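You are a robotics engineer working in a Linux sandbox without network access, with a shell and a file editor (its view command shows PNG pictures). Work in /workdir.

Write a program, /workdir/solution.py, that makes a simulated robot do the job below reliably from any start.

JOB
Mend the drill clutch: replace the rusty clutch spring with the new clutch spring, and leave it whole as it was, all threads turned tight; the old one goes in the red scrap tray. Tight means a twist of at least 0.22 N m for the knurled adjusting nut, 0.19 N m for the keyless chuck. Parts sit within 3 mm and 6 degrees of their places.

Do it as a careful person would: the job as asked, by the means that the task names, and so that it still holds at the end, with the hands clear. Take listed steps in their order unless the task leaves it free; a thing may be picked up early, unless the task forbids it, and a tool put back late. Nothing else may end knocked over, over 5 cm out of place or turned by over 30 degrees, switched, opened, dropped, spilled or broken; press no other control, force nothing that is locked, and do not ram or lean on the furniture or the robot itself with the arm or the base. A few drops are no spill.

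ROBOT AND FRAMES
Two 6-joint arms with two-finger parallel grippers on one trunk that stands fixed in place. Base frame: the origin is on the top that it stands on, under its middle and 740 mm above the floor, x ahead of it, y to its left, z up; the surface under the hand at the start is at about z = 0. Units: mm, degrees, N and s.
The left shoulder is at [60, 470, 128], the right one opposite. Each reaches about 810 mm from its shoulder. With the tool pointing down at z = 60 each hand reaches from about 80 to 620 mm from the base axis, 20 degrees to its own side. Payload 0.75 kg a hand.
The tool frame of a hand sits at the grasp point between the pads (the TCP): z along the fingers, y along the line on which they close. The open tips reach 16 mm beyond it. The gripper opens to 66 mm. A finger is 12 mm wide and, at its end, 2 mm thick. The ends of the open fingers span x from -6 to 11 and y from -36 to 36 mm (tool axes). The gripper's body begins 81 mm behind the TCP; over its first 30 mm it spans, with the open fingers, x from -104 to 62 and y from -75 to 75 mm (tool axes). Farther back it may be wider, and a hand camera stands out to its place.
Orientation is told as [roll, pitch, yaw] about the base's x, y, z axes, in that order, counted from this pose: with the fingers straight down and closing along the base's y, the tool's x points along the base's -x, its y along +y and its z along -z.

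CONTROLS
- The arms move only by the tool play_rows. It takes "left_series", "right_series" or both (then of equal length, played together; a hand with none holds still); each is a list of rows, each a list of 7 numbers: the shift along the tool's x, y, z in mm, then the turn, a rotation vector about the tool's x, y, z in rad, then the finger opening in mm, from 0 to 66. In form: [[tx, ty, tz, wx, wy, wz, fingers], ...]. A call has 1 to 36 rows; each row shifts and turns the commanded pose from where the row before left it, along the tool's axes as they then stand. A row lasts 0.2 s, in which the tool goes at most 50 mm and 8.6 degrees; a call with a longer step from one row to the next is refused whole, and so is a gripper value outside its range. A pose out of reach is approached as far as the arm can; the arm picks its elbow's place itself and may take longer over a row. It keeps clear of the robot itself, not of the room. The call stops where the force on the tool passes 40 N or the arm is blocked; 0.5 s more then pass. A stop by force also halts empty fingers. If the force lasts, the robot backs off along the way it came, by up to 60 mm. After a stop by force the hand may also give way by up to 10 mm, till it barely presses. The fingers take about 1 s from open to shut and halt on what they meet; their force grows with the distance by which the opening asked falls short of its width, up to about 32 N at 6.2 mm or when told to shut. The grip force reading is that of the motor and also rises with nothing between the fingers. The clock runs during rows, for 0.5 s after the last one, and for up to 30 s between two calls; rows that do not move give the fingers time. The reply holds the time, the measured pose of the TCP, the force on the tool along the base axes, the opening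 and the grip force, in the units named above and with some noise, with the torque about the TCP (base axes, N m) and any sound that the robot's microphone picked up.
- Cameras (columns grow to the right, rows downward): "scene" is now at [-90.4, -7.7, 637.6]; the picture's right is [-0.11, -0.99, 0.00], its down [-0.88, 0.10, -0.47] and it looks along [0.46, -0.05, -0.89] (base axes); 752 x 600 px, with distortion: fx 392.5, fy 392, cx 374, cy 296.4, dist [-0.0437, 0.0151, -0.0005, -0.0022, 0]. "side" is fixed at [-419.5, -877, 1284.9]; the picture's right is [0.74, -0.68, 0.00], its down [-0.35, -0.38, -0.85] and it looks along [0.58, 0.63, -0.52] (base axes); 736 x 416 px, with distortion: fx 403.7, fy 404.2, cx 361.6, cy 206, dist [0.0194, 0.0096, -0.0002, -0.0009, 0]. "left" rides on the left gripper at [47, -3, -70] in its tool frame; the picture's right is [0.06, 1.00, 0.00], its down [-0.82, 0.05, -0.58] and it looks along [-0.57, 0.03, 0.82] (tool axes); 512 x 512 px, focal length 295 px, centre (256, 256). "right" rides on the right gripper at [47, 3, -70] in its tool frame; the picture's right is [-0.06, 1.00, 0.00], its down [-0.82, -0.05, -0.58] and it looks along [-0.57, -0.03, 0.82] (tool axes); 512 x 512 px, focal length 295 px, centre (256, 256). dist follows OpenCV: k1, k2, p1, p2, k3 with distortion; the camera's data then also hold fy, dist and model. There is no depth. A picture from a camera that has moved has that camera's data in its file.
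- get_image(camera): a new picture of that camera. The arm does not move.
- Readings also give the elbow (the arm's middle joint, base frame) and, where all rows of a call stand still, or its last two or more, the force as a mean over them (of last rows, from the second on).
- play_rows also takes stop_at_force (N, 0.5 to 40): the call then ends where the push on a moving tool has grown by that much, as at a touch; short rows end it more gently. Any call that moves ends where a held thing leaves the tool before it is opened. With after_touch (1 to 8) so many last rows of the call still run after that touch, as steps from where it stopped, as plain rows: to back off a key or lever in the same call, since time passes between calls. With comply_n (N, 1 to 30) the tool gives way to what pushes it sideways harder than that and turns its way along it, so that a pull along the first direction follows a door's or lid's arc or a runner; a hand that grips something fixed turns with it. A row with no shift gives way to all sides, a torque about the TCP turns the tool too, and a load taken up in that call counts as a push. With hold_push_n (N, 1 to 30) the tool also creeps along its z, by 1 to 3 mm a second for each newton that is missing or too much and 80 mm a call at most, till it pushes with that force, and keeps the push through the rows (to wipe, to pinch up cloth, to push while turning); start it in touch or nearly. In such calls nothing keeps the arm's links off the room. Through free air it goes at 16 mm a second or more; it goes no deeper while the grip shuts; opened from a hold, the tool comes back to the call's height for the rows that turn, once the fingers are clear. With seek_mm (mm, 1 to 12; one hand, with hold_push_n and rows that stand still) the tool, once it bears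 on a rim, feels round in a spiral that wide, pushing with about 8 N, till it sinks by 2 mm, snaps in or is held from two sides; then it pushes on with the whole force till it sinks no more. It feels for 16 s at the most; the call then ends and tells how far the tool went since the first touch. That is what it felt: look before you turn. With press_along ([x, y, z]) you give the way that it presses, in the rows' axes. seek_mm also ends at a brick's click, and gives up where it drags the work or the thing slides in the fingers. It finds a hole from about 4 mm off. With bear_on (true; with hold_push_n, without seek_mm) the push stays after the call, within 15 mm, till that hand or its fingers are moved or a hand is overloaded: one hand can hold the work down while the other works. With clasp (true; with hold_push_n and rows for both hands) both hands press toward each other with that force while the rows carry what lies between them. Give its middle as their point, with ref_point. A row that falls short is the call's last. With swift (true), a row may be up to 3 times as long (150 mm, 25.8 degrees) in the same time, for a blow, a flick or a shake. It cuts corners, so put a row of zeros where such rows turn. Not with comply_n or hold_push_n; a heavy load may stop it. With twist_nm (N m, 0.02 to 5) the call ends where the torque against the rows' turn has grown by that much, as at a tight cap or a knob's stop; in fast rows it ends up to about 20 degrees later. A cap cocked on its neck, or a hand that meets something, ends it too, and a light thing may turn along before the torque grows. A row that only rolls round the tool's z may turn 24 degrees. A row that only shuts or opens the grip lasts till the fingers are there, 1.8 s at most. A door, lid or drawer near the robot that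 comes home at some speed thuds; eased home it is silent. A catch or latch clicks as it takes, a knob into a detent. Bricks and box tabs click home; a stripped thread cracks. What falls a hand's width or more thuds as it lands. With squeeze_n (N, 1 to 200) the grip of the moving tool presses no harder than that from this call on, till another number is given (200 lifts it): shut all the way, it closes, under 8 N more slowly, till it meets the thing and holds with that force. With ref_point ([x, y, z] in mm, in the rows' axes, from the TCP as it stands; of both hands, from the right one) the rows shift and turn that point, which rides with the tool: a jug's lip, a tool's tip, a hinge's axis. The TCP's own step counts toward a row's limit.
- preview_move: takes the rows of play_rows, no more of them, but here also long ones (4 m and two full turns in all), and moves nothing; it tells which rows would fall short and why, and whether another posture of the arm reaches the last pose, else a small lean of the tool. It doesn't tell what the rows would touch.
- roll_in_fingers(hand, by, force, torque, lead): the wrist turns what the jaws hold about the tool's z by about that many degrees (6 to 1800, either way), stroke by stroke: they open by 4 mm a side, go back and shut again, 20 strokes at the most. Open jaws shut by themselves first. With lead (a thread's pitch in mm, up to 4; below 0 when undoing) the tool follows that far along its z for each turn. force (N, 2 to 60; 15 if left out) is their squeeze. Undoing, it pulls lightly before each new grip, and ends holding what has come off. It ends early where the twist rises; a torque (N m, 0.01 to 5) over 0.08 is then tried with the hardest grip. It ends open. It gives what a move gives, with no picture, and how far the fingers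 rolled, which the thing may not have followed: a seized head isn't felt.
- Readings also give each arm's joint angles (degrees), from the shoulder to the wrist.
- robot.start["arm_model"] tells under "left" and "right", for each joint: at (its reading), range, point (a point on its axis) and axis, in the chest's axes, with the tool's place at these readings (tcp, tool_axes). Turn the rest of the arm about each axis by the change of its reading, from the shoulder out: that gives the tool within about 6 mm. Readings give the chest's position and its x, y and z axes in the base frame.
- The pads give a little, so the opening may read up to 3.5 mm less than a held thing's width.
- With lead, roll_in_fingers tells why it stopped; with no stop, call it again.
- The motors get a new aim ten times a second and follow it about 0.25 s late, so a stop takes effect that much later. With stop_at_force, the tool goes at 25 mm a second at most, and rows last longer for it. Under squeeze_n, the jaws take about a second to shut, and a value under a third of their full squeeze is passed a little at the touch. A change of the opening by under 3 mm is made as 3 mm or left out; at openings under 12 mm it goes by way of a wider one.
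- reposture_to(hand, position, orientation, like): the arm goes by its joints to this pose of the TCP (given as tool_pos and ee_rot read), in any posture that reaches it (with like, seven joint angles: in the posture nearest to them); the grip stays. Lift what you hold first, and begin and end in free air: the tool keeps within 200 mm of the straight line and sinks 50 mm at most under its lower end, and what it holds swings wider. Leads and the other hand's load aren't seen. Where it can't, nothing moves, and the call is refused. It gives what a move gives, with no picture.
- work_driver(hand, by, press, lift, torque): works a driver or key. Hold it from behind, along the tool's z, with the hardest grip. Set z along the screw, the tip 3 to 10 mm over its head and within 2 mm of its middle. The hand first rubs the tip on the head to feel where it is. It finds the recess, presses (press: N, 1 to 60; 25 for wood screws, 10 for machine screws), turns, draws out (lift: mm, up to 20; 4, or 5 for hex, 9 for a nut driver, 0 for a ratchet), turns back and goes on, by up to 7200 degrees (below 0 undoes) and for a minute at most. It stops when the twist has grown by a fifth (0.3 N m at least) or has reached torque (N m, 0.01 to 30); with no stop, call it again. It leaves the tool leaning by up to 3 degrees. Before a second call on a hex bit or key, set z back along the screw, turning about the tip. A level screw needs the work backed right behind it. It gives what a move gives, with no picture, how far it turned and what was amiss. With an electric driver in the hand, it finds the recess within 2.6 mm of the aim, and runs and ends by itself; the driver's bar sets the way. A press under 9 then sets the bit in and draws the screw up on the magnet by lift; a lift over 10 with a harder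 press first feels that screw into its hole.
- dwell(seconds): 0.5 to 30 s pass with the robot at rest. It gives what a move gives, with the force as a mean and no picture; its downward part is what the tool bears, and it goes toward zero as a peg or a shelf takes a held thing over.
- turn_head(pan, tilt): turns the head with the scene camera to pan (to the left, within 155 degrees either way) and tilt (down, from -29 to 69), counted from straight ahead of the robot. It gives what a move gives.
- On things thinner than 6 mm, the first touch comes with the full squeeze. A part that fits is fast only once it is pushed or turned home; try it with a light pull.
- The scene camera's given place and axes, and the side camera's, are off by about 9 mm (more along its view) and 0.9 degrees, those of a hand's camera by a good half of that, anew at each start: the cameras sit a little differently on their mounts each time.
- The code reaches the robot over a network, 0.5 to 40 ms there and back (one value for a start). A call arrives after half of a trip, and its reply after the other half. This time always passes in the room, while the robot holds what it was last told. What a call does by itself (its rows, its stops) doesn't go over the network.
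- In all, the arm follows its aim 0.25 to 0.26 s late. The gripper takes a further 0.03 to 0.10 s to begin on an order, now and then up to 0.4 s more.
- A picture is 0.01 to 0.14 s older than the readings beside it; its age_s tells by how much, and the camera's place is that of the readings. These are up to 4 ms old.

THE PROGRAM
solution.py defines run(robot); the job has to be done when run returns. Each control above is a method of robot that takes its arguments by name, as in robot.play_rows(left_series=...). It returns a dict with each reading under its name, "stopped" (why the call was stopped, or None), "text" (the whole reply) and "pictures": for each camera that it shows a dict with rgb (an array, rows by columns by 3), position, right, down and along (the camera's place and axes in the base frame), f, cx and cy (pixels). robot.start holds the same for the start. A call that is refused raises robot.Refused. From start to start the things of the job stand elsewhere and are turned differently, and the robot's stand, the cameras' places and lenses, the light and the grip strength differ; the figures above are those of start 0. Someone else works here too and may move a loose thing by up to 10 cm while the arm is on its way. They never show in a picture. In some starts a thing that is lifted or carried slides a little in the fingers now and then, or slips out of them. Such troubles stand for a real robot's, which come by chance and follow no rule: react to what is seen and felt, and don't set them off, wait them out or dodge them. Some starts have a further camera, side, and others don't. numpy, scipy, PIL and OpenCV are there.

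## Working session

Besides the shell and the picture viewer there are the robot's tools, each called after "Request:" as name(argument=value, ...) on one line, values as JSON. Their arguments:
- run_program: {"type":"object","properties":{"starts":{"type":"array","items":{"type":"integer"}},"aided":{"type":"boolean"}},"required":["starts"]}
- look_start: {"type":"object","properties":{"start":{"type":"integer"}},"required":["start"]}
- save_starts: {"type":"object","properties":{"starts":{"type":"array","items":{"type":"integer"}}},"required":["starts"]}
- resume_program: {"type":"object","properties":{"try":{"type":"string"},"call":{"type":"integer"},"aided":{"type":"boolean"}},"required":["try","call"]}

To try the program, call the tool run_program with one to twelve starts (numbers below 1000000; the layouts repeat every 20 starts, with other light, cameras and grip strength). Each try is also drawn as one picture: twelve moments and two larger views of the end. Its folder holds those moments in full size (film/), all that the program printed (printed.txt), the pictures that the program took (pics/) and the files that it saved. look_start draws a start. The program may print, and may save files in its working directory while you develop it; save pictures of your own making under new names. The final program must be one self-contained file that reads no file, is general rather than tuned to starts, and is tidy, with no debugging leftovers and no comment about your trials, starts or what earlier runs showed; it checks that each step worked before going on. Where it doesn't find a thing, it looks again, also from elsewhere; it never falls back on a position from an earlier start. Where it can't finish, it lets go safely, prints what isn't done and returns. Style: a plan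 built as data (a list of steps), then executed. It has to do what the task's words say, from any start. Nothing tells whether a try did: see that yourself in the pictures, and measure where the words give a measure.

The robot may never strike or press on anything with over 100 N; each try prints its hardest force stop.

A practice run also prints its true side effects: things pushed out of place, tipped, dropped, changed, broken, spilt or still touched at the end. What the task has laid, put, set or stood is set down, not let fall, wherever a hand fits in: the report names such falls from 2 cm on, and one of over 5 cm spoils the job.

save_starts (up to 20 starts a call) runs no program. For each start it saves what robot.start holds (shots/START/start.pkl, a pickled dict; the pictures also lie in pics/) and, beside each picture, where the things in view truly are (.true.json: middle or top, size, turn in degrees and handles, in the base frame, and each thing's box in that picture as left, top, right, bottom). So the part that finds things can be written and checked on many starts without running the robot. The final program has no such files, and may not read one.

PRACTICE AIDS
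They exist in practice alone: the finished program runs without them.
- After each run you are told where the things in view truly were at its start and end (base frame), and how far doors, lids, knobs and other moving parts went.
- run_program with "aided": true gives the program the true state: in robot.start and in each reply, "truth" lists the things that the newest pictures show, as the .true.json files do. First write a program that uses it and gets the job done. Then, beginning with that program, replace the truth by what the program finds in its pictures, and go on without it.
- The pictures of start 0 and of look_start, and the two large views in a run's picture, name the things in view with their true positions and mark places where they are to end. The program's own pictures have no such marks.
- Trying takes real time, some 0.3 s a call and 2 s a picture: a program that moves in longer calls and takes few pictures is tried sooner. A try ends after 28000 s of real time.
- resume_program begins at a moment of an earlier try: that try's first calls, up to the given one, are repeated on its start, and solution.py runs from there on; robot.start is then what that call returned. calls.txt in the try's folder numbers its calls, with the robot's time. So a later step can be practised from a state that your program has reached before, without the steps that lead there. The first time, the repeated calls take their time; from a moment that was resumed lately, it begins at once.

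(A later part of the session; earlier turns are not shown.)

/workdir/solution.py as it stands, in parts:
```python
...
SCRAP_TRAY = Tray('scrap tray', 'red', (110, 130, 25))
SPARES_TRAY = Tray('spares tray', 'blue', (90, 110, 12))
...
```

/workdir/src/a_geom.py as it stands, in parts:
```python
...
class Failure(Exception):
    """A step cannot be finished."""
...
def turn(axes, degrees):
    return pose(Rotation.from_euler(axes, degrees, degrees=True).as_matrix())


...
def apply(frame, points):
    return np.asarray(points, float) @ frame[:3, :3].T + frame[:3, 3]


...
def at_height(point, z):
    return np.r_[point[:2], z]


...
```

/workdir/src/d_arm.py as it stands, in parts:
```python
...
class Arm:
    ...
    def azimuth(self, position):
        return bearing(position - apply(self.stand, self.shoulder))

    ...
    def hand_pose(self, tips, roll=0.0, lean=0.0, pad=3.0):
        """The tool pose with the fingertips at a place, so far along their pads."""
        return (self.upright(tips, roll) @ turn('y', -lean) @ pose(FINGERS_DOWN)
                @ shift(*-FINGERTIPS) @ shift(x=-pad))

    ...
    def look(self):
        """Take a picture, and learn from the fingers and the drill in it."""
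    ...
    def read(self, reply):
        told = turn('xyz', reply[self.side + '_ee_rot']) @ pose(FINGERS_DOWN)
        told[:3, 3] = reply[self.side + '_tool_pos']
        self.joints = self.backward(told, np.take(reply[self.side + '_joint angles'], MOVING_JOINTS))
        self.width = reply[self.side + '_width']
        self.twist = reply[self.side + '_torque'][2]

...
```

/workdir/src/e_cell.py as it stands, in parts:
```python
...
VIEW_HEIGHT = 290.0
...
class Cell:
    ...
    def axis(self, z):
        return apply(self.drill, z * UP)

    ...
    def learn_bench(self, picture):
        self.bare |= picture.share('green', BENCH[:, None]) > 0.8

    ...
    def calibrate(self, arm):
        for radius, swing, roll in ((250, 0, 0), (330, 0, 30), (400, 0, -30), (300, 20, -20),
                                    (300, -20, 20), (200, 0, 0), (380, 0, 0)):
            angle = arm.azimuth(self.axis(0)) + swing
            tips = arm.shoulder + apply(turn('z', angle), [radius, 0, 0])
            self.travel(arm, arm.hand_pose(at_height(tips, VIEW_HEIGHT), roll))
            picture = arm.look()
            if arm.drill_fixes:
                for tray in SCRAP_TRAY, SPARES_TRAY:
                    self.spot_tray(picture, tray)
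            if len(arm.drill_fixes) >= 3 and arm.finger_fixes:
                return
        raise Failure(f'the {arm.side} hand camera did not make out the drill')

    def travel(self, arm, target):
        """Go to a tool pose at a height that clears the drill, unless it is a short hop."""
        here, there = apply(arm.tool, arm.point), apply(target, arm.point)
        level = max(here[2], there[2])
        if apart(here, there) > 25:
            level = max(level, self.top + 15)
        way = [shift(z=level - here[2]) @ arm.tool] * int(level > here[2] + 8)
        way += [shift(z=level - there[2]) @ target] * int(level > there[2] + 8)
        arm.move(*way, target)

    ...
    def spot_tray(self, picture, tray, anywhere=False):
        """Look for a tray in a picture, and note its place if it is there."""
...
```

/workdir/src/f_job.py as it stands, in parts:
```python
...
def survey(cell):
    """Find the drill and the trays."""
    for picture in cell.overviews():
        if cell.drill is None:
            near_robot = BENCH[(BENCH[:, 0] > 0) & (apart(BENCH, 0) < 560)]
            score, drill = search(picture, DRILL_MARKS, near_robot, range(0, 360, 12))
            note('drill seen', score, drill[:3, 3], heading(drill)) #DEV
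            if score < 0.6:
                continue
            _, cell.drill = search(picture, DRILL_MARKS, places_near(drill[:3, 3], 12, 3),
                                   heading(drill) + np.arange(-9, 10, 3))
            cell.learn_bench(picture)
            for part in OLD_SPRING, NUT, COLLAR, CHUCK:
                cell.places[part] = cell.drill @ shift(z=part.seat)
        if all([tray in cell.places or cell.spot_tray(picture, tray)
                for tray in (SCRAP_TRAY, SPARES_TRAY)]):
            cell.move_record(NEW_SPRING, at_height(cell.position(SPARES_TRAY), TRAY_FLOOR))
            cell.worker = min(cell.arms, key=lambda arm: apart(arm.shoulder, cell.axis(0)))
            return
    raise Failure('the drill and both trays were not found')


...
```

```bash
            arm.fingers(WIDE_OPEN)


def perform(cell, step, *arguments):
    for _ in range(ATTEMPTS):
        try:
            return step(cell, *arguments)
        except Mishap as mishap:
            print(f'Setback: {mishap}.')
            note('MISHAP', mishap) #DEV
            recover(cell)
    raise Failure('it went wrong again and again')


def run(robot):
    cell = Cell(robot)
    for index, (title, *step) in enumerate(PLAN):
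        note('=====', title) #DEV
        try:
            perform(cell, *step)
        except Failure as failure:
            print(f'Could not {title}: {failure}.')
            print('Not done: ' + '; '.join(entry[0] for entry in PLAN[index:]) + '.')
            return
    print('The new spring is in, the drill is whole and tight, and the old spring is scrapped.')
E
python3 - <<'E'
f='/workdir/src/c_vision.py'; s=open(f).read()
s=s.replace("# ---------------------------------------------------------------- pictures\n\n","# ---------------------------------------------------------------- pictures\n\nGOOD_MATCH = 0.3\n\n\n"); open(f,'w').write(s)
E
cat > dev/harness.py <<'E'


# ---- dev harness
import pickle, time, traceback
np.set_printoptions(precision=1, suppress=True, linewidth=220)
_N = []; _LOG = []; _ST = {'clock': 0, 'pic': -1}; _SHOW = []
def note(*a):
    out = []
    for x in a:
        if callable(x): x = x()
        if x is None: continue
        out.append('%.2f' % x if isinstance(x, float) else str(x))
    _N.append('%6.1f c%-3d p%-3d ' % (_ST['clock'], len(_LOG), _ST['pic']) + ' '.join(out))
def fixerr(arm, camera, picture):
    here = inverse(arm.mount)
    d = apply(camera @ here, arm.point) - apply(picture.pose @ here, arm.point)
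    return 'err %s %.2fdeg' % (d, np.degrees(np.linalg.norm(step_between(picture.pose, camera)[3:])))
def show(picture, part, found):
    _SHOW.append((_ST['pic'], part.name, found, picture.pose))
class _Proxy:
    def __init__(s, r): s._r = r; s.start = r.start; s.Refused = r.Refused
    def __getattr__(s, name):
        def f(**k):
            o = getattr(s._r, name)(**k)
            _LOG.append((name, k, o)); _ST['clock'] = o.get('clock', _ST['clock'])
            if name == 'get_image': _ST['pic'] += 1
            x = [l for l in o['text'].split('\n') if l and not l.startswith(('left_', 'right_', 'chest', 'clock', 'head'))]
            if x and name != 'get_image': note('TEXT', x)
            for t in o.get('truth', []):
                if any(w in t['name'] for w in ('chuck', 'collar', 'nut', 'spring')) and _ST.get(t['name']) != (t.get('centre'), t.get('tilt')):
                    _ST[t['name']] = (t.get('centre'), t.get('tilt')); note('    TRUTH', t['name'], t.get('centre'), t.get('foot_top_z'), 'tilt', t.get('tilt'), 'yaw', t.get('yaw'))
            return o
        return f
_run = run
def run(robot):
    t = time.process_time()
    try: _run(_Proxy(robot))
    except Exception: print(traceback.format_exc()[-1200:])
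    finally:
        open('notes.txt', 'w').write('\n'.join(_N) + '\n')
        for n, k, o in _LOG:
            for d in o.get('pictures', {}).values(): d['rgb'] = cv2.imencode('.png', np.ascontiguousarray(d['rgb']))[1]
        pickle.dump((robot.start, _LOG, _SHOW), open('log.pkl', 'wb'))
        print('clock', _ST['clock'], 'calls', len(_LOG), 'pics', _ST['pic'] + 1, 'cpu %.0f' % (time.process_time() - t))
E
cat > dev/build.py <<'E'
import sys,glob
s=''.join(open(f).read().rstrip('\n')+'\n\n\n' for f in sorted(glob.glob('/workdir/src/[a-f]_*.py'))).rstrip('\n')+'\n'
if 'final' in sys.argv: s=''.join(l for l in s.splitlines(True) if not l.rstrip().endswith('#DEV'))
else:
    s+=open('/workdir/dev/harness.py').read()
    for a in sys.argv[1:]: s+=open(a).read()
compile(s,'s','exec'); open('/workdir/solution.py','w').write(s); print(len(s.splitlines()),'lines')
E
sed -i 's/\[a-e\]_/[a-f]_/' dev/lib.py; python3 dev/build.py; python3 -m pyflakes solution.py 2>&1 | head
cd dev; cat > t1.py <<'E'
from lib import *
import lib
class R:
    Refused=KeyError
    def __getattr__(s,n): raise RuntimeError('needs '+n)
for s in range(20):
    r=R(); r.start=start(s); T=truth(s); t=time.time(); c=Cell(r)
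    try: survey(c)
    except RuntimeError as e: print(s,e); continue
    D=np.array(T['keyless chuck']['centre'][:2]); t1=time.time()
    out=[]
    for p in CHUCK,COLLAR,NUT:
        sp,ro=c.parking_spot(c.worker,p); c.places[p]=shift(*sp); out.append((sp[:2].astype(int).tolist(),int(ro)))
    print(s,c.axis(0)[:2]-D,round(heading(c.drill)),c.position(SCRAP_TRAY)[:2]-D-[10,-200],c.position(NEW_SPRING)[:2]-T['clutch spring']['centre'][:2],c.worker.side,out,'t %.1f %.1f'%(t1-t,time.time()-t1))
E
python3 t1.py
```

```text
1469 lines
python3.13: No module named pyflakes
0 [-2.  -4.5] -3 [12.6 -9.3] [15.72 -3.08] right [([110, -210], 0), ([390, -190], -15), ([370, -330], 0)] t 1.8 2.4
1 [-8.  3.] -3 [18.15 -7.92] [12.05  3.95] right [([130, -190], 15), ([170, -290], 15), ([290, -470], 0)] t 1.9 2.4
2 [-10.  13.] 3 [ 8.47 10.58] [ 7. 15.] left [([30, 210], 0), ([270, 410], -75), ([270, 530], 75)] t 1.9 2.0
3 [-7.86 -3.43] 0 [ 1.76 -3.3 ] [-3.5  1. ] right [([30, -190], 0), ([350, -250], 0), ([310, -370], 0)] t 1.8 2.3
4 [11.5  10.75] 0 [10.75  0.75] [ 8.59 15.29] left [([130, 150], 15), ([90, 230], 0), ([250, 350], 30)] t 1.6 1.5
5 [-40. -10.] -3 [-17.1  -4.1] [-15.  -12.5] left [([10, 190], 0), ([110, 250], 90), ([250, 610], 45)] t 1.4 1.7
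6 [-45.5  53. ] -3 [-35.5  48.5] [-39.57  45.  ] left [([-30, 270], 0), ([-70, 190], -45), ([-110, 330], 60)] t 1.3 1.5
7 [-43.  17.] 0 [-26.4  14.1] [-28.  17.] left [([10, 210], 0), ([110, 230], 90), ([250, 370], -75)] t 1.4 1.9
8 [-1.75 29.75] 3 [-2.14 24.  ] [23. 31.] right [([150, -130], 30), ([90, -210], 0), ([410, -450], 0)] t 1.9 1.6
9 [-12.  -6.] 0 [ 18.09 -10.27] [ 8.73 -2.55] right [([30, -210], 0), ([350, -330], 0), ([450, -290], 0)] t 1.8 2.6
10 [-16.   7.] 0 [-0.14  6.86] [ 3.  15.1] left [([90, 190], -15), ([210, 230], 45), ([270, 410], 0)] t 1.7 2.1
11 [-31.   0.] 3 [-12.47  -2.39] [-10.15   7.23] left [([10, 210], 0), ([-50, 290], 30), ([290, 690], 0)] t 1.8 2.0
12 [  4.  -14.5] -3 [ 15.54 -15.54] [ 12. -18.] left [([190, 210], 0), ([150, 130], -45), ([270, 370], 0)] t 1.6 2.0
13 [-19. -23.] 0 [-10.43 -23.09] [ -7.65 -20.75] right [([150, -190], 0), ([410, -210], -15), ([430, -330], 0)] t 1.7 2.0
14 [-7.    8.33] 0 [-3.66  7.37] [2.28 7.8 ] left [([110, 210], 0), ([230, 330], 0), ([350, 290], -60)] t 1.7 2.0
15 [-30.   0.] 3 [-0.77 -1.11] [-2.  1.] left [([270, 190], 0), ([230, 270], -15), ([290, 370], -60)] t 1.7 1.7
16 [ 32. -20.] 3 [ 35. -16.] [ 29. -11.] left [([130, 210], 0), ([290, 370], 15), ([50, 150], 90)] t 1.7 2.1
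17 [-17.33 -41.67] 0 [ -2.68 -25.89] [-22.2 -15.8] left [([170, 250], -75), ([270, 430], 15), ([270, 550], 0)] t 1.7 2.4
18 [-17.  -7.] 3 [ 7.23 -7.  ] [ 6.8 -6.6] left [([30, 190], 0), ([290, 290], 0), ([290, 410], 0)] t 1.7 2.6
19 [-3.5  8. ] 3 [13.57 -1.65] [14.1 10.9] left [([230, 210], 0), ([210, 310], 0), ([-10, 270], 75)] t 1.7 1.8
```

```bash
cd /workdir; wc -l src/*; python3 - <<'E'
f='/workdir/src/f_job.py'; s=open(f).read()
s=s.replace("            cell.learn_bench(picture)\n",""); open(f,'w').write(s)
f='/workdir/src/e_cell.py'; s=open(f).read()
a=s.index("        for radius, swing, roll in ((250"); b=s.index("    def travel")
s=s[:a]+'''        """Look at the drill, and at the bench on both sides of it, from several postures."""
        stations = ((220, 0, 0), (200, 35, 0), (200, -35, 0), (330, 0, 30), (400, 0, -30),
                    (300, 20, -20), (300, -20, 20), (280, 0, 0), (380, 0, 0))
        for count, (radius, swing, roll) in enumerate(stations, 1):
            tips = arm.shoulder + apply(turn('z', arm.azimuth(self.axis(0)) + swing), [radius, 0, 0])
            self.travel(arm, arm.hand_pose(at_height(tips, VIEW_HEIGHT), roll))
            picture = arm.look()
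            if len(arm.drill_fixes) > 1 and not swing:
                for tray in SCRAP_TRAY, SPARES_TRAY:
                    self.spot_tray(picture, tray)
            if count >= 5 and len(arm.drill_fixes) >= 3 and arm.finger_fixes:
                return
        raise Failure(f'the {arm.side} hand camera did not make out the drill')

'''+s[b:]
open(f,'w').write(s)
E
python3 dev/build.py
```

```text
  162 src/a_geom.py
   95 src/b_models.py
  237 src/c_vision.py
  326 src/d_arm.py
  221 src/e_cell.py
  384 src/f_job.py
 1425 total
1469 lines
```

Request:
run_program(starts=[0,2], aided=true)

```text
start 0: the program ran to its end; ended at 100 s after 69 calls; force stops 0; side effects: none; picture: runs/021_start0/film.png
truly, at the start (base frame, mm): clutch spring middle [145.0, 151.0, 12.0], turned -62.0 degrees; clutch collar middle [230.0, 0.0, 154.0], turned -90.0 degrees; keyless chuck middle [230.0, 0.0, 206.0], turned -90.0 degrees; red scrap tray top [240.0, -200.0, 4.0], turned -90.0 degrees; leaflet middle [473.0, 371.0, 133.0], turned -79.0 degrees; scrap tray middle [240.0, -200.0, 13.0], turned -90.0 degrees
truly, at the end (base frame, mm): clutch spring middle [145.0, 151.0, 12.0], turned -62.0 degrees; clutch collar middle [230.0, 0.0, 154.0], turned -90.0 degrees; keyless chuck middle [230.0, 0.0, 210.0], turned 97.0 degrees; red scrap tray top [240.0, -200.0, 4.0], turned -90.0 degrees; spares tray middle [145.0, 151.0, 6.0], turned -62.0 degrees; scrap tray middle [240.0, -200.0, 13.0], turned -90.0 degrees; leaflet middle [473.0, 371.0, 133.0], turned -79.0 degrees
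Setback: the chuck does not turn: out of reach.
Setback: the chuck does not turn: out of reach.
Setback: the chuck does not turn: out of reach.
Setback: the chuck does not turn: out of reach.
Could not unscrew the chuck: it went wrong again and again.
Not done: unscrew the chuck; set the chuck aside; pull the collar off and set it aside; unscrew the adjusting nut; set the nut aside; put the rusty spring in the scrap tray; put the new spring on; put the nut on; screw the nut tight; put the collar on; press the collar home; put the chuck on; screw the chuck tight; clear the hands.
clock 99.7 calls 69 pics 10 cpu 4

start 2: the program ran to its end; ended at 598 s after 436 calls; force stops 1, the hardest at 40 N; side effects: none; picture: runs/021_start2/film.png
truly, at the start (base frame, mm): clutch spring middle [220.0, 258.0, 12.0], turned -108.0 degrees; clutch collar middle [180.0, 100.0, 154.0], turned -90.0 degrees; keyless chuck middle [180.0, 100.0, 206.0], turned -90.0 degrees; red scrap tray top [190.0, -100.0, 4.0], turned -90.0 degrees; leaflet middle [454.0, 416.0, 133.0], turned -91.0 degrees; spares tray middle [220.0, 258.0, 6.0], turned -108.0 degrees
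truly, at the end (base frame, mm): clutch spring middle [180.0, 101.0, 148.0], turned 173.0 degrees; clutch collar middle [180.0, 100.0, 154.0], turned -91.0 degrees; keyless chuck middle [180.0, 100.0, 206.0], turned -104.0 degrees; rusty clutch spring middle [222.0, -113.0, 12.0], turned -123.0 degrees; red scrap tray top [195.0, -102.0, 4.0], turned -90.0 degrees; leaflet middle [454.0, 416.0, 133.0], turned -91.0 degrees; spares tray middle [220.0, 258.0, 6.0], turned -108.0 degrees
Setback: the adjusting nut is no longer where it was.
The new spring is in, the drill is whole and tight, and the old spring is scrapped.
clock 598.1 calls 436 pics 59 cpu 20
```

```bash
cd /workdir; cut -c1-230 runs/021_start0/notes.txt | head -75
```

```text
   0.0 c0   p-1  ===== find the drill and the trays
   0.0 c0   p-1  drill seen 0.90 [240.   0.   0.] 0.00
   0.0 c0   p-1  tray scrap tray 1.00 [ 252.6 -209.3] 0.00
   0.0 c0   p-1  tray spares tray 1.00 [160.7 147.9] 30.00
   0.0 c0   p-1  ===== unscrew the chuck
   2.4 c1   p-1      TRUTH clutch spring [145.0, 151.0, 12.0] [4.0, 20.0] tilt 0 yaw -62.00
   2.4 c1   p-1      TRUTH clutch collar [230.0, 0.0, 154.0] [134.0, 173.0] tilt 0 yaw -90.00
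   2.4 c1   p-1      TRUTH keyless chuck [230.0, 0.0, 206.0] [174.0, 237.0] tilt 0 yaw -90.00
   5.2 c2   p-1  TEXT ["right joints allow a turn about the tool's z of: [170.0, -170.0]"]
   5.2 c2   p-1  move right 11 [ 137.1 -259.8  289.2] miss [ 1.4  0.4 -0.8] [ 0.4 -0.1 -0.1 -0.1  0.2  0.1]
   5.2 c3   p0   finger fix 98
   5.2 c3   p0   drill 98 112 err [-11.   -1.6  -0. ] 5.77deg
   7.0 c4   p0   TEXT ["right joints allow a turn about the tool's z of: [170.0, -170.0]"]
   7.0 c4   p0   move right 5 [  19.5 -271.2  289.4] miss [ 1.4  0.  -0.6] [ 0.6 -0.1 -0.1 -0.2 -0.1  0.9]
   7.0 c5   p1   finger fix 41
   7.0 c5   p1   drill 29 32 err [-4.2  0.1  8.4] 0.75deg
  11.0 c6   p1   TEXT ["right joints allow a turn about the tool's z of: [170.0, -170.0]"]
  11.0 c6   p1   move right 17 [ 232.1 -363.2  289.2] miss [-0.1 -0.7 -0.8] [-0.1  0.1 -0.3  0.2  0.1 -0.1]
  11.0 c7   p2   finger fix 91
  11.0 c7   p2   drill 25 25 err [-1.4  1.7 -0.2] 0.36deg
  14.7 c8   p2   TEXT ["right joints allow a turn about the tool's z of: [200.0, -140.0]"]
  14.7 c8   p2   move right 15 [ 188.7 -163.8  288.9] miss [ 0.1 -0.7 -1.1] [ 0.2  0.2 -0.4 -0.2  0.2  0.3]
  14.7 c9   p3   finger fix 52
  14.7 c9   p3   drill 106 112 err [-3.8  3.  -1.4] 0.52deg
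  14.7 c9   p3   tray scrap tray 0.90 [ 227.3 -207.2] -10.00
  14.7 c9   p3   tray spares tray 0.92 [151.2 152.4] 30.00
  17.4 c10  p3   TEXT ["right joints allow a turn about the tool's z of: [140.0, -200.0]"]
  17.4 c10  p3   move right 10 [214.4 -98.8 289.3] miss [-0.5 -0.4 -0.7] [-0.  -0.1 -0.1  0.  -0.2  0.2]
  17.4 c11  p4   finger fix 70
  17.4 c11  p4   drill 132 138 err [ 1.4 -1.5  0.1] 0.35deg
  17.4 c11  p4   tray scrap tray 0.96 [ 232.1 -202.5] 0.00
  17.4 c11  p4   tray spares tray 0.90 [155.2 150.4] 40.00
  18.3 c12  p4   TEXT ["right joints allow a turn about the tool's z of: [140.0, -200.0]"]
  18.3 c12  p4   fingers 61.60 62.10 [215.3 -99.6 290. ]
  21.1 c13  p4   TEXT ["right joints allow a turn about the tool's z of: [170.0, -170.0]"]
  21.1 c13  p4   move right 11 [228.1  -4.  248.8] miss [-0.3 -0.5 -2.2] [-0.  -0.  -0.4  0.1  0.  -0.1]
  21.1 c14  p5   finger fix 74
  21.1 c14  p5   drill 122 123 err [-0.6 -1.   1. ] 0.25deg
  22.0 c15  p5   TEXT ["right joints allow a turn about the tool's z of: [170.0, -170.0]"]
  22.0 c15  p5   move right 1 [228.3  -3.  251.3] miss [-0.1  0.6  0.3] [-0.1 -0.2  0.4  0.1 -0.2 -0.3]
  23.9 c16  p5   TEXT ["right joints allow a turn about the tool's z of: [170.0, -170.0]"]
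  23.9 c16  p5   move right 7 [227.7  -3.8 188.9] miss [-0.7 -0.2  0.9] [-0.   0.4 -0.4 -0.1  0.3 -0.3]
  23.9 c17  p6   finger fix 82
  23.9 c17  p6   drill 136 137 err [-0.1  0.3  1.5] 0.13deg
  23.9 c17  p6   match chuck 0.46 [228.   -4.5 174. ] [227.5  -5.7 172. ]
  24.9 c18  p6   TEXT ["right joints allow a turn about the tool's z of: [170.0, -170.0]"]
  24.9 c18  p6   move right 1 [228.5  -3.9 186.4] miss [ 0.1 -0.3 -1.6] [-0.1  0.2 -0.6  0.2  0.5 -0. ]
  25.6 c19  p6   TEXT ["right joints allow a turn about the tool's z of: [170.0, -170.0]"]
  25.6 c19  p6   move right 1 [228.2  -4.2 187. ] miss [-0.1 -0.6 -1. ] [-0.   0.1 -0.3  0.1  0.1 -0. ]
  26.4 c20  p6   TEXT ["right joints allow a turn about the tool's z of: [170.0, -170.0]"]
  26.4 c20  p6   fingers 61.60 62.10 [228.3  -4.1 187.1]
  28.7 c21  p6   TEXT ["right joints allow a turn about the tool's z of: [20.0, -330.0]"]
  28.7 c21  p6   roll right -160.00 154.10 [226.8  -4.8 187.7] [  -0.    -0.3    0.4   -0.2   -0.5 -314.1] w 62.10 T -0.01
  29.6 c22  p6   TEXT ["right joints allow a turn about the tool's z of: [30.0, -310.0]"]
  29.6 c22  p6   move right 2 [231.1  -4.3 189.6] miss [3.1 1.2 1.6] [   0.5   -0.5    1.2   -0.5   -0.4 -347.9]
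  30.4 c23  p6   TEXT ["right joints allow a turn about the tool's z of: [30.0, -310.0]"]
  30.4 c23  p6   move right 1 [230.6  -6.1 190.1] miss [ 2.6 -0.6  2.1] [   0.5    0.4   -0.4   -0.4    0.5 -347.5]
  32.0 c24  p6   TEXT ["right joints allow a turn about the tool's z of: [30.0, -310.0]"]
  32.0 c24  p6   fingers 0 40.70 [228.4  -5.8 190. ]
  35.9 c25  p6   TEXT ['right hand out of reach, approached as far as the arm can: row 17 (row 17: joint 6 at its end (1 is at the shoulder); short by 1.0 mm and 14.0 degrees)', "right joints allow a turn about the tool's z of: [3
  35.9 c25  p6       TRUTH keyless chuck [230.0, 0.0, 207.0] [175.0, 238.0] tilt 0 yaw -132.00
  35.9 c25  p6   roll right 160.00 -174.70 [227.3  -5.7 190.6] [0. 0. 0. 0. 0. 0.] w 40.70 T -0.09 out of reach
  35.9 c25  p6   MISHAP the chuck does not turn: out of reach
  37.0 c26  p6   TEXT ["right joints allow a turn about the tool's z of: [350.0, 0.0]"]
  37.0 c26  p6   fingers 66.00 65.80 [227.6  -5.8 190.6]
  38.0 c27  p6   TEXT ["right joints allow a turn about the tool's z of: [350.0, 0.0]"]
  38.0 c27  p6   fingers 61.60 61.60 [227.8  -5.4 190.6]
  43.9 c29  p6   TEXT ["right joints allow a turn about the tool's z of: [170.0, -170.0]"]
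  43.9 c29  p6   move right 23 [228.6  -2.8 188.2] miss [ 0.2  0.8 -0.9] [-0.2 -0.4  0.4  0.3 -0.2 -0. ]
  43.9 c30  p7   drill 136 136 err [-0.   0.   0.4] 0.11deg
  43.9 c30  p7   match chuck 0.44 [228.   -4.5 175.1] [227.3  -5.9 173.5]
  44.8 c31  p7   TEXT ["right joints allow a turn about the tool's z of: [170.0, -170.0]"]
  44.8 c31  p7   move right 1 [227.9  -2.7 189.1] miss [-0.5  0.9 -0. ] [-0.1 -0.2  0.4  0.1 -0.2 -0. ]
  45.5 c32  p7   TEXT ["right joints allow a turn about the tool's z of: [170.0, -170.0]"]
  45.5 c32  p7   move right 1 [227.9  -3.2 189.6] miss [-0.5  0.4  0.5] [-0.1 -0.1  0.3  0.1 -0.2 -0. ]
```

```bash
cd /workdir; grep -v -E " move | fingers | roll " runs/021_start2/notes.txt | cut -c1-170 | sed -E 's/ +/ /g' | head -270
```

```text
 0.0 c0 p-1 ===== find the drill and the trays
 0.0 c0 p-1 drill seen 0.86 [170. 110. 0.] 0.00
 0.0 c0 p-1 tray scrap tray 1.00 [198.5 -89.4] 0.00
 0.0 c0 p-1 tray spares tray 1.00 [227. 273.] -5.00
 0.0 c0 p-1 ===== unscrew the chuck
 2.5 c1 p-1 TRUTH clutch spring [220.0, 258.0, 12.0] [4.0, 20.0] tilt 0 yaw -108.00
 2.5 c1 p-1 TRUTH clutch collar [180.0, 100.0, 154.0] [134.0, 173.0] tilt 0 yaw -90.00
 2.5 c1 p-1 TRUTH keyless chuck [180.0, 100.0, 206.0] [174.0, 237.0] tilt 0 yaw -90.00
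 6.2 c2 p-1 TEXT ["left joints allow a turn about the tool's z of: [170.0, -170.0]"]
 6.2 c3 p0 finger fix 85
 6.2 c3 p0 drill 108 112 err [ 2.9 5.8 -2.4] 10.74deg
 9.1 c4 p0 TEXT ["left joints allow a turn about the tool's z of: [170.0, -170.0]"]
 9.1 c5 p1 finger fix 33
 9.1 c5 p1 drill 89 89 err [ 4.7 -3.5 0.6] 0.20deg
 12.0 c6 p1 TEXT ["left joints allow a turn about the tool's z of: [170.0, -180.0]"]
 12.0 c7 p2 finger fix 45
 12.0 c7 p2 drill 69 69 err [-2.4 -0.6 1.9] 0.81deg
 14.6 c8 p2 TEXT ["left joints allow a turn about the tool's z of: [200.0, -150.0]"]
 14.6 c9 p3 finger fix 77
 14.6 c9 p3 drill 130 134 err [-0.1 0.1 -0.7] 0.13deg
 14.6 c9 p3 tray scrap tray 0.88 [189. -74.9] 0.00
 14.6 c9 p3 tray spares tray 0.96 [199.2 273. ] 0.00
 17.3 c10 p3 TEXT ["left joints allow a turn about the tool's z of: [140.0, -210.0]"]
 17.3 c11 p4 finger fix 79
 17.3 c11 p4 drill 67 86 err [-0.9 -1.3 1.4] 0.41deg
 17.3 c11 p4 tray scrap tray 1.00 [192.3 -86. ] 0.00
 17.3 c11 p4 tray spares tray 0.63 [143.8 202.4] 75.00
 18.2 c12 p4 TEXT ["left joints allow a turn about the tool's z of: [140.0, -210.0]"]
 20.5 c13 p4 TEXT ["left joints allow a turn about the tool's z of: [170.0, -180.0]"]
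 20.5 c14 p5 finger fix 95
 20.5 c14 p5 drill 122 123 err [-0.1 -0.4 0. ] 0.16deg
 21.4 c15 p5 TEXT ["left joints allow a turn about the tool's z of: [170.0, -180.0]"]
 23.3 c16 p5 TEXT ["left joints allow a turn about the tool's z of: [170.0, -180.0]"]
 23.3 c17 p6 finger fix 85
 23.3 c17 p6 drill 136 136 err [ 0.5 -0. 0.9] 0.14deg
 23.3 c17 p6 match chuck 0.47 [170. 113. 174.] [169.2 114.3 173.1]
 24.2 c18 p6 TEXT ["left joints allow a turn about the tool's z of: [170.0, -180.0]"]
 26.5 c19 p6 TEXT ["left joints allow a turn about the tool's z of: [10.0, -330.0]"]
 27.3 c20 p6 TEXT ["left joints allow a turn about the tool's z of: [10.0, -330.0]"]
 28.0 c21 p6 TEXT ["left joints allow a turn about the tool's z of: [10.0, -330.0]"]
 29.6 c22 p6 TEXT ["left joints allow a turn about the tool's z of: [10.0, -330.0]"]
 33.5 c23 p6 TEXT ["left joints allow a turn about the tool's z of: [330.0, -10.0]"]
 33.5 c23 p6 TRUTH keyless chuck [180.0, 100.0, 207.0] [175.0, 238.0] tilt 0 yaw -130.00
 34.6 c24 p6 TEXT ["left joints allow a turn about the tool's z of: [330.0, -10.0]"]
 38.6 c25 p6 TEXT ["left joints allow a turn about the tool's z of: [10.0, -330.0]"]
 39.3 c26 p6 TEXT ["left joints allow a turn about the tool's z of: [10.0, -330.0]"]
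 40.9 c27 p6 TEXT ["left joints allow a turn about the tool's z of: [10.0, -330.0]"]
 44.8 c28 p6 TEXT ["left joints allow a turn about the tool's z of: [330.0, -10.0]"]
 44.8 c28 p6 TRUTH keyless chuck [180.0, 100.0, 208.0] [176.0, 240.0] tilt 0 yaw -170.00
 45.8 c29 p6 TEXT ["left joints allow a turn about the tool's z of: [330.0, -10.0]"]
 49.7 c30 p6 TEXT ["left joints allow a turn about the tool's z of: [10.0, -330.0]"]
 50.4 c31 p6 TEXT ["left joints allow a turn about the tool's z of: [10.0, -330.0]"]
 52.0 c32 p6 TEXT ["left joints allow a turn about the tool's z of: [10.0, -330.0]"]
 55.9 c33 p6 TEXT ["left joints allow a turn about the tool's z of: [330.0, -10.0]"]
 55.9 c33 p6 TRUTH keyless chuck [180.0, 100.0, 209.0] [178.0, 241.0] tilt 0 yaw 149.00
 57.1 c34 p6 TEXT ["left joints allow a turn about the tool's z of: [330.0, -10.0]"]
 61.0 c35 p6 TEXT ["left joints allow a turn about the tool's z of: [10.0, -330.0]"]
 61.7 c36 p6 TEXT ["left joints allow a turn about the tool's z of: [10.0, -330.0]"]
 62.4 c37 p6 TEXT ["left joints allow a turn about the tool's z of: [10.0, -330.0]"]
 64.0 c38 p6 TEXT ["left joints allow a turn about the tool's z of: [10.0, -330.0]"]
 68.0 c39 p6 TEXT ["left joints allow a turn about the tool's z of: [330.0, -10.0]"]
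 68.0 c39 p6 TRUTH keyless chuck [180.0, 100.0, 210.0] [179.0, 242.0] tilt 0 yaw 109.00
 68.9 c40 p6 TEXT ["left joints allow a turn about the tool's z of: [330.0, -10.0]"]
 72.9 c41 p6 TEXT ["left joints allow a turn about the tool's z of: [10.0, -330.0]"]
 74.5 c42 p6 TEXT ["left joints allow a turn about the tool's z of: [10.0, -330.0]"]
 78.4 c43 p6 TEXT ["left joints allow a turn about the tool's z of: [330.0, -10.0]"]
 78.4 c43 p6 TRUTH keyless chuck [180.0, 100.0, 211.0] [179.0, 242.0] tilt 0 yaw 69.00
 79.8 c44 p6 TEXT ["left joints allow a turn about the tool's z of: [330.0, -10.0]"]
 79.8 c44 p6 TRUTH keyless chuck [180.0, 101.0, 219.0] [187.0, 251.0] tilt 0 yaw 69.00
 80.5 c45 p6 TEXT ["left joints allow a turn about the tool's z of: [330.0, -10.0]"]
 80.5 c45 p6 TRUTH keyless chuck [180.0, 100.0, 226.0] [195.0, 258.0] tilt 0 yaw 69.00
 80.5 c45 p6 ===== set the chuck aside
 80.5 c45 p6 best grip [ 30. 210. 14.] 0 inf
 87.7 c46 p6 TEXT ["left joints allow a turn about the tool's z of: [170.0, -180.0]"]
 87.7 c46 p6 TRUTH keyless chuck [44.0, 204.0, 76.0] [44.0, 107.0] tilt 1 yaw -117.00
 87.7 c47 p7 drill 0 6 err [ 0. -0. -0.] 0.00deg
 87.7 c47 p7 hold chuck 0.52 [ 0.2 -0. 30.3] change [-0.1 -0. 0. ] -1.32
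 89.5 c48 p7 TEXT ["left joints allow a turn about the tool's z of: [170.0, -180.0]"]
 89.5 c48 p7 TRUTH keyless chuck [46.0, 205.0, 38.0] [5.0, 70.0] tilt 2 yaw -117.00
 90.4 c49 p7 TEXT ["left joints allow a turn about the tool's z of: [170.0, -180.0]"]
 90.4 c49 p7 TRUTH keyless chuck [46.0, 208.0, 32.0] [0.0, 63.0] tilt 0 yaw -117.00
 91.1 c50 p7 TEXT ["left joints allow a turn about the tool's z of: [170.0, -180.0]"]
 92.0 c51 p7 TEXT ["left joints allow a turn about the tool's z of: [170.0, -180.0]"]
 93.9 c52 p7 TEXT ["left joints allow a turn about the tool's z of: [170.0, -180.0]"]
 93.9 c53 p8 finger fix 84
 93.9 c53 p8 drill 38 38 err [ 0.4 -0. 1.7] 0.50deg
 93.9 c53 p8 match chuck 0.50 [ 31. 214.8 0. ] [ 31. 214.8 -0. ]
 93.9 c53 p8 ===== pull the collar off and set it aside
 94.8 c54 p8 TEXT ["left joints allow a turn about the tool's z of: [170.0, -180.0]"]
 97.7 c55 p8 TEXT ["left joints allow a turn about the tool's z of: [170.0, -180.0]"]
 97.7 c56 p9 drill 137 138 err [-0.1 0. 0. ] 0.08deg
 98.5 c57 p9 TEXT ["left joints allow a turn about the tool's z of: [170.0, -180.0]"]
 99.3 c58 p9 TEXT ["left joints allow a turn about the tool's z of: [170.0, -180.0]"]
 101.0 c59 p9 TEXT ["left joints allow a turn about the tool's z of: [170.0, -180.0]"]
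 101.0 c60 p10 TRUTH knurled adjusting nut [180.0, 100.0, 162.0] [156.0, 168.0] tilt 0 yaw -90.00
 101.0 c60 p10 drill 131 133 err [ 0.4 0. -0.7] 0.34deg
 101.0 c60 p10 match collar 0.53 [170. 113. 134.] [170.2 112.7 132.6]
 101.9 c61 p10 TEXT ["left joints allow a turn about the tool's z of: [170.0, -180.0]"]
 102.6 c62 p10 TEXT ["left joints allow a turn about the tool's z of: [170.0, -180.0]"]
 104.0 c63 p10 TEXT ["left joints allow a turn about the tool's z of: [170.0, -180.0]"]
 106.4 c64 p10 TEXT ["left joints allow a turn about the tool's z of: [170.0, -180.0]", 'heard: pop']
 106.4 c64 p10 TRUTH clutch collar [181.0, 98.0, 211.0] [191.0, 231.0] tilt 0 yaw -90.00
 106.4 c64 p10 best grip [-50. 250. 6.] 45 18.23
 110.8 c65 p10 TEXT ["left joints allow a turn about the tool's z of: [210.0, -130.0]"]
 110.8 c65 p10 TRUTH clutch collar [-32.0, 247.0, 64.0] [44.0, 83.0] tilt 0 yaw -87.00
 110.8 c66 p11 drill 40 42 err [3.1 4.1 0.2] 1.15deg
 110.8 c66 p11 hold collar 0.64 [ 2.8 -0. 23.5] change [ 0.2 -0. -2. ] 0.62
 112.3 c67 p11 TEXT ["left joints allow a turn about the tool's z of: [210.0, -130.0]"]
 112.3 c67 p11 TRUTH clutch collar [-30.0, 248.0, 29.0] [9.0, 48.0] tilt 0 yaw -87.00
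 113.2 c68 p11 TEXT ["left joints allow a turn about the tool's z of: [210.0, -130.0]"]
 113.2 c68 p11 TRUTH clutch collar [-30.0, 249.0, 20.0] [0.0, 39.0] tilt 0 yaw -87.00
 114.0 c69 p11 TEXT ["left joints allow a turn about the tool's z of: [210.0, -130.0]"]
 114.9 c70 p11 TEXT ["left joints allow a turn about the tool's z of: [210.0, -130.0]"]
 116.4 c71 p11 TEXT ["left joints allow a turn about the tool's z of: [210.0, -130.0]"]
 116.4 c72 p12 drill 50 51 err [ 1.9 1.6 -1.4] 0.58deg
 116.4 c72 p12 match collar 0.57 [-48.1 251.1 0. ] [-48.8 251.8 0. ]
 116.4 c72 p12 ===== unscrew the adjusting nut
 117.5 c73 p12 TEXT ["left joints allow a turn about the tool's z of: [210.0, -130.0]"]
 121.0 c74 p12 TEXT ["left joints allow a turn about the tool's z of: [170.0, -180.0]"]
 121.0 c75 p13 drill 131 133 err [ 0.1 -0.1 0.6] 0.05deg
 121.8 c76 p13 TEXT ["left joints allow a turn about the tool's z of: [170.0, -180.0]"]
 122.5 c77 p13 TEXT ["left joints allow a turn about the tool's z of: [170.0, -180.0]"]
 124.1 c78 p13 TEXT ["left joints allow a turn about the tool's z of: [170.0, -180.0]"]
 124.1 c79 p14 drill 133 133 err [ 0.1 -0. -0.3] 0.05deg
 124.1 c79 p14 match adjusting nut 0.58 [170. 113. 156.] [170. 112.9 154.2]
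 124.9 c80 p14 TEXT ["left joints allow a turn about the tool's z of: [170.0, -180.0]"]
 125.7 c81 p14 TEXT ["left joints allow a turn about the tool's z of: [170.0, -180.0]"]
 126.4 c82 p14 TEXT ["left joints allow a turn about the tool's z of: [170.0, -180.0]"]
 127.1 c83 p14 TEXT ["left joints allow a turn about the tool's z of: [170.0, -180.0]"]
 127.8 c84 p14 TEXT ["left joints allow a turn about the tool's z of: [170.0, -180.0]"]
 130.2 c85 p14 TEXT ["left joints allow a turn about the tool's z of: [10.0, -330.0]"]
 131.0 c86 p14 TEXT ["left joints allow a turn about the tool's z of: [10.0, -330.0]"]
 132.6 c87 p14 TEXT ["left joints allow a turn about the tool's z of: [10.0, -330.0]"]
 136.5 c88 p14 TEXT ["left joints allow a turn about the tool's z of: [330.0, -10.0]"]
 136.5 c88 p14 TRUTH knurled adjusting nut [180.0, 100.0, 164.0] [158.0, 170.0] tilt 0 yaw -129.00
 137.7 c89 p14 TEXT ["left joints allow a turn about the tool's z of: [330.0, -10.0]"]
 141.7 c90 p14 TEXT ["left joints allow a turn about the tool's z of: [10.0, -330.0]"]
 142.8 c91 p14 TEXT ["left joints allow a turn about the tool's z of: [10.0, -330.0]"]
 146.7 c92 p14 TEXT ["left joints allow a turn about the tool's z of: [330.0, -10.0]"]
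 146.7 c92 p14 TRUTH knurled adjusting nut [180.0, 100.0, 166.0] [160.0, 172.0] tilt 0 yaw -169.00
 147.6 c93 p14 TEXT ["left joints allow a turn about the tool's z of: [330.0, -10.0]"]
 151.5 c94 p14 TEXT ["left joints allow a turn about the tool's z of: [10.0, -330.0]"]
 152.7 c95 p14 TEXT ["left joints allow a turn about the tool's z of: [10.0, -330.0]"]
 156.6 c96 p14 TEXT ["left joints allow a turn about the tool's z of: [330.0, -10.0]"]
 156.6 c96 p14 TRUTH knurled adjusting nut [180.0, 100.0, 167.0] [161.0, 173.0] tilt 0 yaw 150.00
 157.5 c97 p14 TEXT ["left joints allow a turn about the tool's z of: [330.0, -10.0]"]
 161.4 c98 p14 TEXT ["left joints allow a turn about the tool's z of: [10.0, -330.0]"]
 162.5 c99 p14 TEXT ["left joints allow a turn about the tool's z of: [10.0, -330.0]"]
 166.4 c100 p14 TEXT ["left joints allow a turn about the tool's z of: [330.0, -10.0]"]
 166.4 c100 p14 TRUTH knurled adjusting nut [180.0, 100.0, 169.0] [163.0, 175.0] tilt 0 yaw 109.00
 167.6 c101 p14 TEXT ["left joints allow a turn about the tool's z of: [330.0, -10.0]"]
 171.5 c102 p14 TEXT ["left joints allow a turn about the tool's z of: [10.0, -330.0]"]
 172.6 c103 p14 TEXT ["left joints allow a turn about the tool's z of: [10.0, -330.0]"]
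 176.5 c104 p14 TEXT ["left joints allow a turn about the tool's z of: [330.0, -10.0]"]
 176.5 c104 p14 TRUTH knurled adjusting nut [180.0, 100.0, 171.0] [165.0, 177.0] tilt 0 yaw 69.00
 177.4 c105 p14 TEXT ["left joints allow a turn about the tool's z of: [330.0, -10.0]"]
 181.3 c106 p14 TEXT ["left joints allow a turn about the tool's z of: [10.0, -330.0]"]
 182.0 c107 p14 TEXT ["left joints allow a turn about the tool's z of: [10.0, -330.0]"]
 183.2 c108 p14 TEXT ["left joints allow a turn about the tool's z of: [10.0, -330.0]"]
 187.1 c109 p14 TEXT ["left joints allow a turn about the tool's z of: [330.0, -10.0]"]
 187.1 c109 p14 TRUTH knurled adjusting nut [180.0, 100.0, 173.0] [167.0, 179.0] tilt 0 yaw 29.00
 188.0 c110 p14 TEXT ["left joints allow a turn about the tool's z of: [330.0, -10.0]"]
 191.9 c111 p14 TEXT ["left joints allow a turn about the tool's z of: [10.0, -330.0]"]
 192.6 c112 p14 TEXT ["left joints allow a turn about the tool's z of: [10.0, -330.0]"]
 193.8 c113 p14 TEXT ["left joints allow a turn about the tool's z of: [10.0, -330.0]"]
 197.7 c114 p14 TEXT ["left joints allow a turn about the tool's z of: [330.0, -10.0]"]
 197.7 c114 p14 TRUTH knurled adjusting nut [180.0, 100.0, 174.0] [168.0, 180.0] tilt 0 yaw -11.00
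 199.0 c115 p14 TEXT ["left joints allow a turn about the tool's z of: [330.0, -10.0]"]
 199.0 c115 p14 TRUTH knurled adjusting nut [180.0, 100.0, 182.0] [176.0, 189.0] tilt 0 yaw -11.00
 200.3 c116 p14 TEXT ["left joints allow a turn about the tool's z of: [330.0, -10.0]"]
 200.3 c116 p14 TRUTH knurled adjusting nut [180.0, 99.0, 199.0] [193.0, 205.0] tilt 0 yaw -11.00
 200.3 c116 p14 ===== set the nut aside
 200.3 c116 p14 best grip [ 10. 130. 2.5] 75 10.57
 206.3 c117 p14 TEXT ["left joints allow a turn about the tool's z of: [240.0, -100.0]"]
 206.3 c117 p14 TRUTH knurled adjusting nut [19.0, 127.0, 51.0] [44.0, 57.0] tilt 1 yaw -125.00
 206.3 c118 p15 drill 77 81 err [ 1.3 -0.1 0. ] 0.14deg
 206.3 c118 p15 hold adjusting nut 0.68 [ 0.8 -0. 20.5] change [-0.1 -0. -2.4] -0.06
 207.8 c119 p15 TEXT ["left joints allow a turn about the tool's z of: [240.0, -100.0]"]
 207.8 c119 p15 TRUTH knurled adjusting nut [21.0, 128.0, 14.0] [7.0, 20.0] tilt 1 yaw -125.00
 208.7 c120 p15 TEXT ["left joints allow a turn about the tool's z of: [240.0, -100.0]"]
 208.7 c120 p15 TRUTH knurled adjusting nut [22.0, 128.0, 6.0] [0.0, 13.0] tilt 1 yaw -125.00
 209.4 c121 p15 TEXT ["left joints allow a turn about the tool's z of: [240.0, -100.0]"]
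 210.4 c122 p15 TEXT ["left joints allow a turn about the tool's z of: [240.0, -100.0]"]
 210.4 c122 p15 TRUTH knurled adjusting nut [22.0, 128.0, 6.0] [0.0, 12.0] tilt 0 yaw -125.00
 211.7 c123 p15 TEXT ["left joints allow a turn about the tool's z of: [240.0, -100.0]"]
 211.7 c124 p16 drill 138 150 err [-0.6 0.3 0.8] 0.14deg
 211.7 c124 p16 match adjusting nut 0.66 [ 10.9 132.2 0. ] [ 9.5 133. 0. ]
 211.7 c124 p16 ===== put the rusty spring in the scrap tray
 212.8 c125 p16 TEXT ["left joints allow a turn about the tool's z of: [240.0, -100.0]"]
 217.1 c126 p16 TEXT ["left joints allow a turn about the tool's z of: [170.0, -180.0]"]
 217.1 c127 p17 TRUTH rusty clutch spring [180.0, 100.0, 148.0] [140.0, 156.0] tilt 0 yaw -90.00
 217.1 c127 p17 drill 128 128 err [ 0.1 -0.1 -0.2] 0.11deg
 218.9 c128 p17 TEXT ["left joints allow a turn about the tool's z of: [170.0, -180.0]"]
 218.9 c129 p18 drill 132 132 err [ 0.4 -0. 0.1] 0.24deg
 218.9 c129 p18 match rusty spring 0.51 [170. 113. 140.] [169.8 113.2 138. ]
 219.8 c130 p18 TEXT ["left joints allow a turn about the tool's z of: [170.0, -180.0]"]
 220.5 c131 p18 TEXT ["left joints allow a turn about the tool's z of: [170.0, -180.0]"]
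 221.2 c132 p18 TEXT ["left joints allow a turn about the tool's z of: [170.0, -180.0]"]
 223.1 c133 p18 TEXT ["left joints allow a turn about the tool's z of: [170.0, -180.0]"]
 225.3 c134 p18 TEXT ["left joints allow a turn about the tool's z of: [170.0, -180.0]"]
 225.3 c134 p18 TRUTH rusty clutch spring [180.0, 99.0, 202.0] [194.0, 210.0] tilt 0 yaw -90.00
 225.3 c135 p19 drill 125 125 err [-0.1 -0. 0.2] 0.11deg
 225.3 c135 p19 hold rusty spring 0.55 [ 3.1 -0. 22.9] change [ 1. -0. -3.] -2.67
 227.7 c136 p19 TEXT ["left joints allow a turn about the tool's z of: [170.0, -170.0]"]
 227.7 c136 p19 TRUTH rusty clutch spring [178.0, -40.0, 211.0] [203.0, 219.0] tilt 1 yaw -94.00
 227.7 c137 p20 drill 48 48 err [-2.3 5.1 2.4] 1.09deg
 227.7 c137 p20 tray scrap tray 0.86 [212.3 -96. ] 45.00
 227.7 c137 p20 best grip [212.3 -96. 8. ] -30 18.41
 231.8 c138 p20 TEXT ["left joints allow a turn about the tool's z of: [140.0, -200.0]"]
 231.8 c138 p20 TRUTH rusty clutch spring [213.0, -108.0, 54.0] [45.0, 64.0] tilt 4 yaw -123.00
 231.8 c139 p21 drill 0 0 err [ 0. 0. -0.] 0.00deg
 231.8 c139 p21 hold rusty spring 0.56 [ 3.1 -0.3 21.9] change [-0. -0.3 1. ] 2.04
 231.8 c139 p21 red 0.83
 233.4 c140 p21 TEXT ["left joints allow a turn about the tool's z of: [140.0, -210.0]"]
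 233.4 c140 p21 TRUTH rusty clutch spring [216.0, -106.0, 16.0] [7.0, 25.0] tilt 2 yaw -123.00
 234.3 c141 p21 TEXT ["left joints allow a turn about the tool's z of: [140.0, -210.0]"]
 234.3 c141 p21 TRUTH rusty clutch spring [217.0, -109.0, 12.0] [4.0, 20.0] tilt 0 yaw -123.00
 235.1 c142 p21 TEXT ["left joints allow a turn about the tool's z of: [140.0, -210.0]"]
 235.1 c142 p21 TRUTH rusty clutch spring [217.0, -111.0, 19.0] [11.0, 27.0] tilt 1 yaw -123.00
 236.2 c143 p21 TEXT ["left joints allow a turn about the tool's z of: [140.0, -210.0]"]
 236.2 c143 p21 TRUTH rusty clutch spring [222.0, -113.0, 12.0] [4.0, 20.0] tilt 0 yaw -123.00
 237.6 c144 p21 TEXT ["left joints allow a turn about the tool's z of: [140.0, -210.0]"]
 237.6 c145 p22 drill 0 0 err [ 0. 0. -0.] 0.00deg
 237.6 c145 p22 match rusty spring 0.55 [215.7 -99.2 4. ] [220.2 -97.6 4. ]
 237.6 c145 p22 ===== put the new spring on
 238.6 c146 p22 TEXT ["left joints allow a turn about the tool's z of: [140.0, -210.0]"]
 243.4 c147 p22 TEXT ["left joints allow a turn about the tool's z of: [170.0, -180.0]"]
 243.4 c148 p23 drill 66 66 err [-1.1 -1.5 0.6] 0.32deg
 243.4 c148 p23 spot new spring 0.95 [202. 275. 2.]
 243.4 c148 p23 match new spring 0.71 [202. 275. 4.] [202. 272.5 4. ]
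 243.4 c148 p23 tray scrap tray 0.72 [214.8 -90.7] 10.00
 243.4 c148 p23 tray spares tray 1.00 [203.1 278.4] -195.00
 243.4 c148 p23 best grip [202. 272.5 8. ] 60 26.36
 247.3 c149 p23 TEXT ["left joints allow a turn about the tool's z of: [230.0, -120.0]"]
 247.3 c150 p24 drill 23 23 err [ 0.2 0.3 -0. ] 0.28deg
 247.3 c150 p24 match new spring 0.66 [202. 272.5 4. ] [202.9 271.9 4. ]
 248.7 c151 p24 TEXT ["left joints allow a turn about the tool's z of: [230.0, -120.0]"]
 249.5 c152 p24 TEXT ["left joints allow a turn about the tool's z of: [230.0, -120.0]"]
 250.2 c153 p24 TEXT ["left joints allow a turn about the tool's z of: [230.0, -120.0]"]
 251.1 c154 p24 TEXT ["left joints allow a turn about the tool's z of: [230.0, -120.0]"]
 251.1 c155 p25 drill 0 0 err [ 0. -0. -0.] 0.00deg
 251.1 c155 p25 match new spring 0.63 [202.9 271.9 4. ] [203.5 272.5 0.6]
 252.0 c156 p25 TEXT ["left joints allow a turn about the tool's z of: [230.0, -120.0]"]
 253.9 c157 p25 TEXT ["left joints allow a turn about the tool's z of: [230.0, -120.0]"]
 255.2 c158 p25 TEXT ["left joints allow a turn about the tool's z of: [230.0, -120.0]"]
 255.2 c158 p25 TRUTH clutch spring [221.0, 258.0, 38.0] [29.0, 46.0] tilt 0 yaw -107.00
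 255.2 c159 p26 drill 19 19 err [ 0.1 0.6 -0.2] 0.27deg
 255.2 c159 p26 hold new spring 0.61 [ 2.9 -0.6 18.8] change [ 0.6 -0.6 -0.6] -0.07
 259.8 c160 p26 TEXT ["left joints allow a turn about the tool's z of: [170.0, -180.0]"]
 259.8 c160 p26 TRUTH clutch spring [179.0, 102.0, 210.0] [202.0, 219.0] tilt 1 yaw 173.00
 259.8 c161 p27 drill 127 129 err [ 0. 0.2 -0. ] 0.20deg
 259.8 c161 p27 hold new spring 0.57 [ 3.2 0.2 18.2] change [-0.3 0.2 0.6] -1.27
 260.8 c162 p27 TEXT ["left joints allow a turn about the tool's z of: [170.0, -180.0]"]
 260.8 c162 p27 TRUTH clutch spring [180.0, 100.0, 203.0] [194.0, 211.0] tilt 1 yaw 173.00
 260.8 c163 p28 drill 130 131 err [-0. -0. 0.3] 0.12deg
 260.8 c163 p28 hold new spring 0.57 [ 3.2 0.2 18.1] change [-0. 0.2 0.1] -0.67
 264.0 c164 p28 TEXT ["left joints allow a turn about the tool's z of: [170.0, -180.0]"]
 264.0 c164 p28 TRUTH clutch spring [180.0, 101.0, 150.0] [141.0, 159.0] tilt 2 yaw 173.00
 264.7 c165 p28 TEXT ["left joints allow a turn about the tool's z of: [170.0, -180.0]"]
 265.8 c166 p28 TEXT ["left joints allow a turn about the tool's z of: [170.0, -180.0]"]
 265.8 c166 p28 TRUTH clutch spring [180.0, 101.0, 148.0] [140.0, 156.0] tilt 0 yaw 173.00
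 265.8 c167 p29 drill 136 137 err [ 0.2 0.2 -0.1] 0.12deg
 265.8 c167 p29 match new spring 0.52 [170. 113. 140.] [169.8 113.9 140. ]
 265.8 c167 p29 ===== put the nut on
 266.9 c168 p29 TEXT ["left joints allow a turn about the tool's z of: [170.0, -180.0]"]
 269.7 c169 p29 TEXT ["left joints allow a turn about the tool's z of: [170.0, -180.0]"]
 269.7 c170 p30 drill 86 88 err [ 2.3 -0.5 0.9] 0.78deg
 269.7 c170 p30 spot adjusting nut 1.00 [ 10. 133.5 2. ]
 269.7 c170 p30 match adjusting nut 0.77 [ 10. 133.5 0. ] [ 10. 133.5 0. ]
 269.7 c170 p30 tray scrap tray 0.85 [188.3 -88. ] 0.00
```

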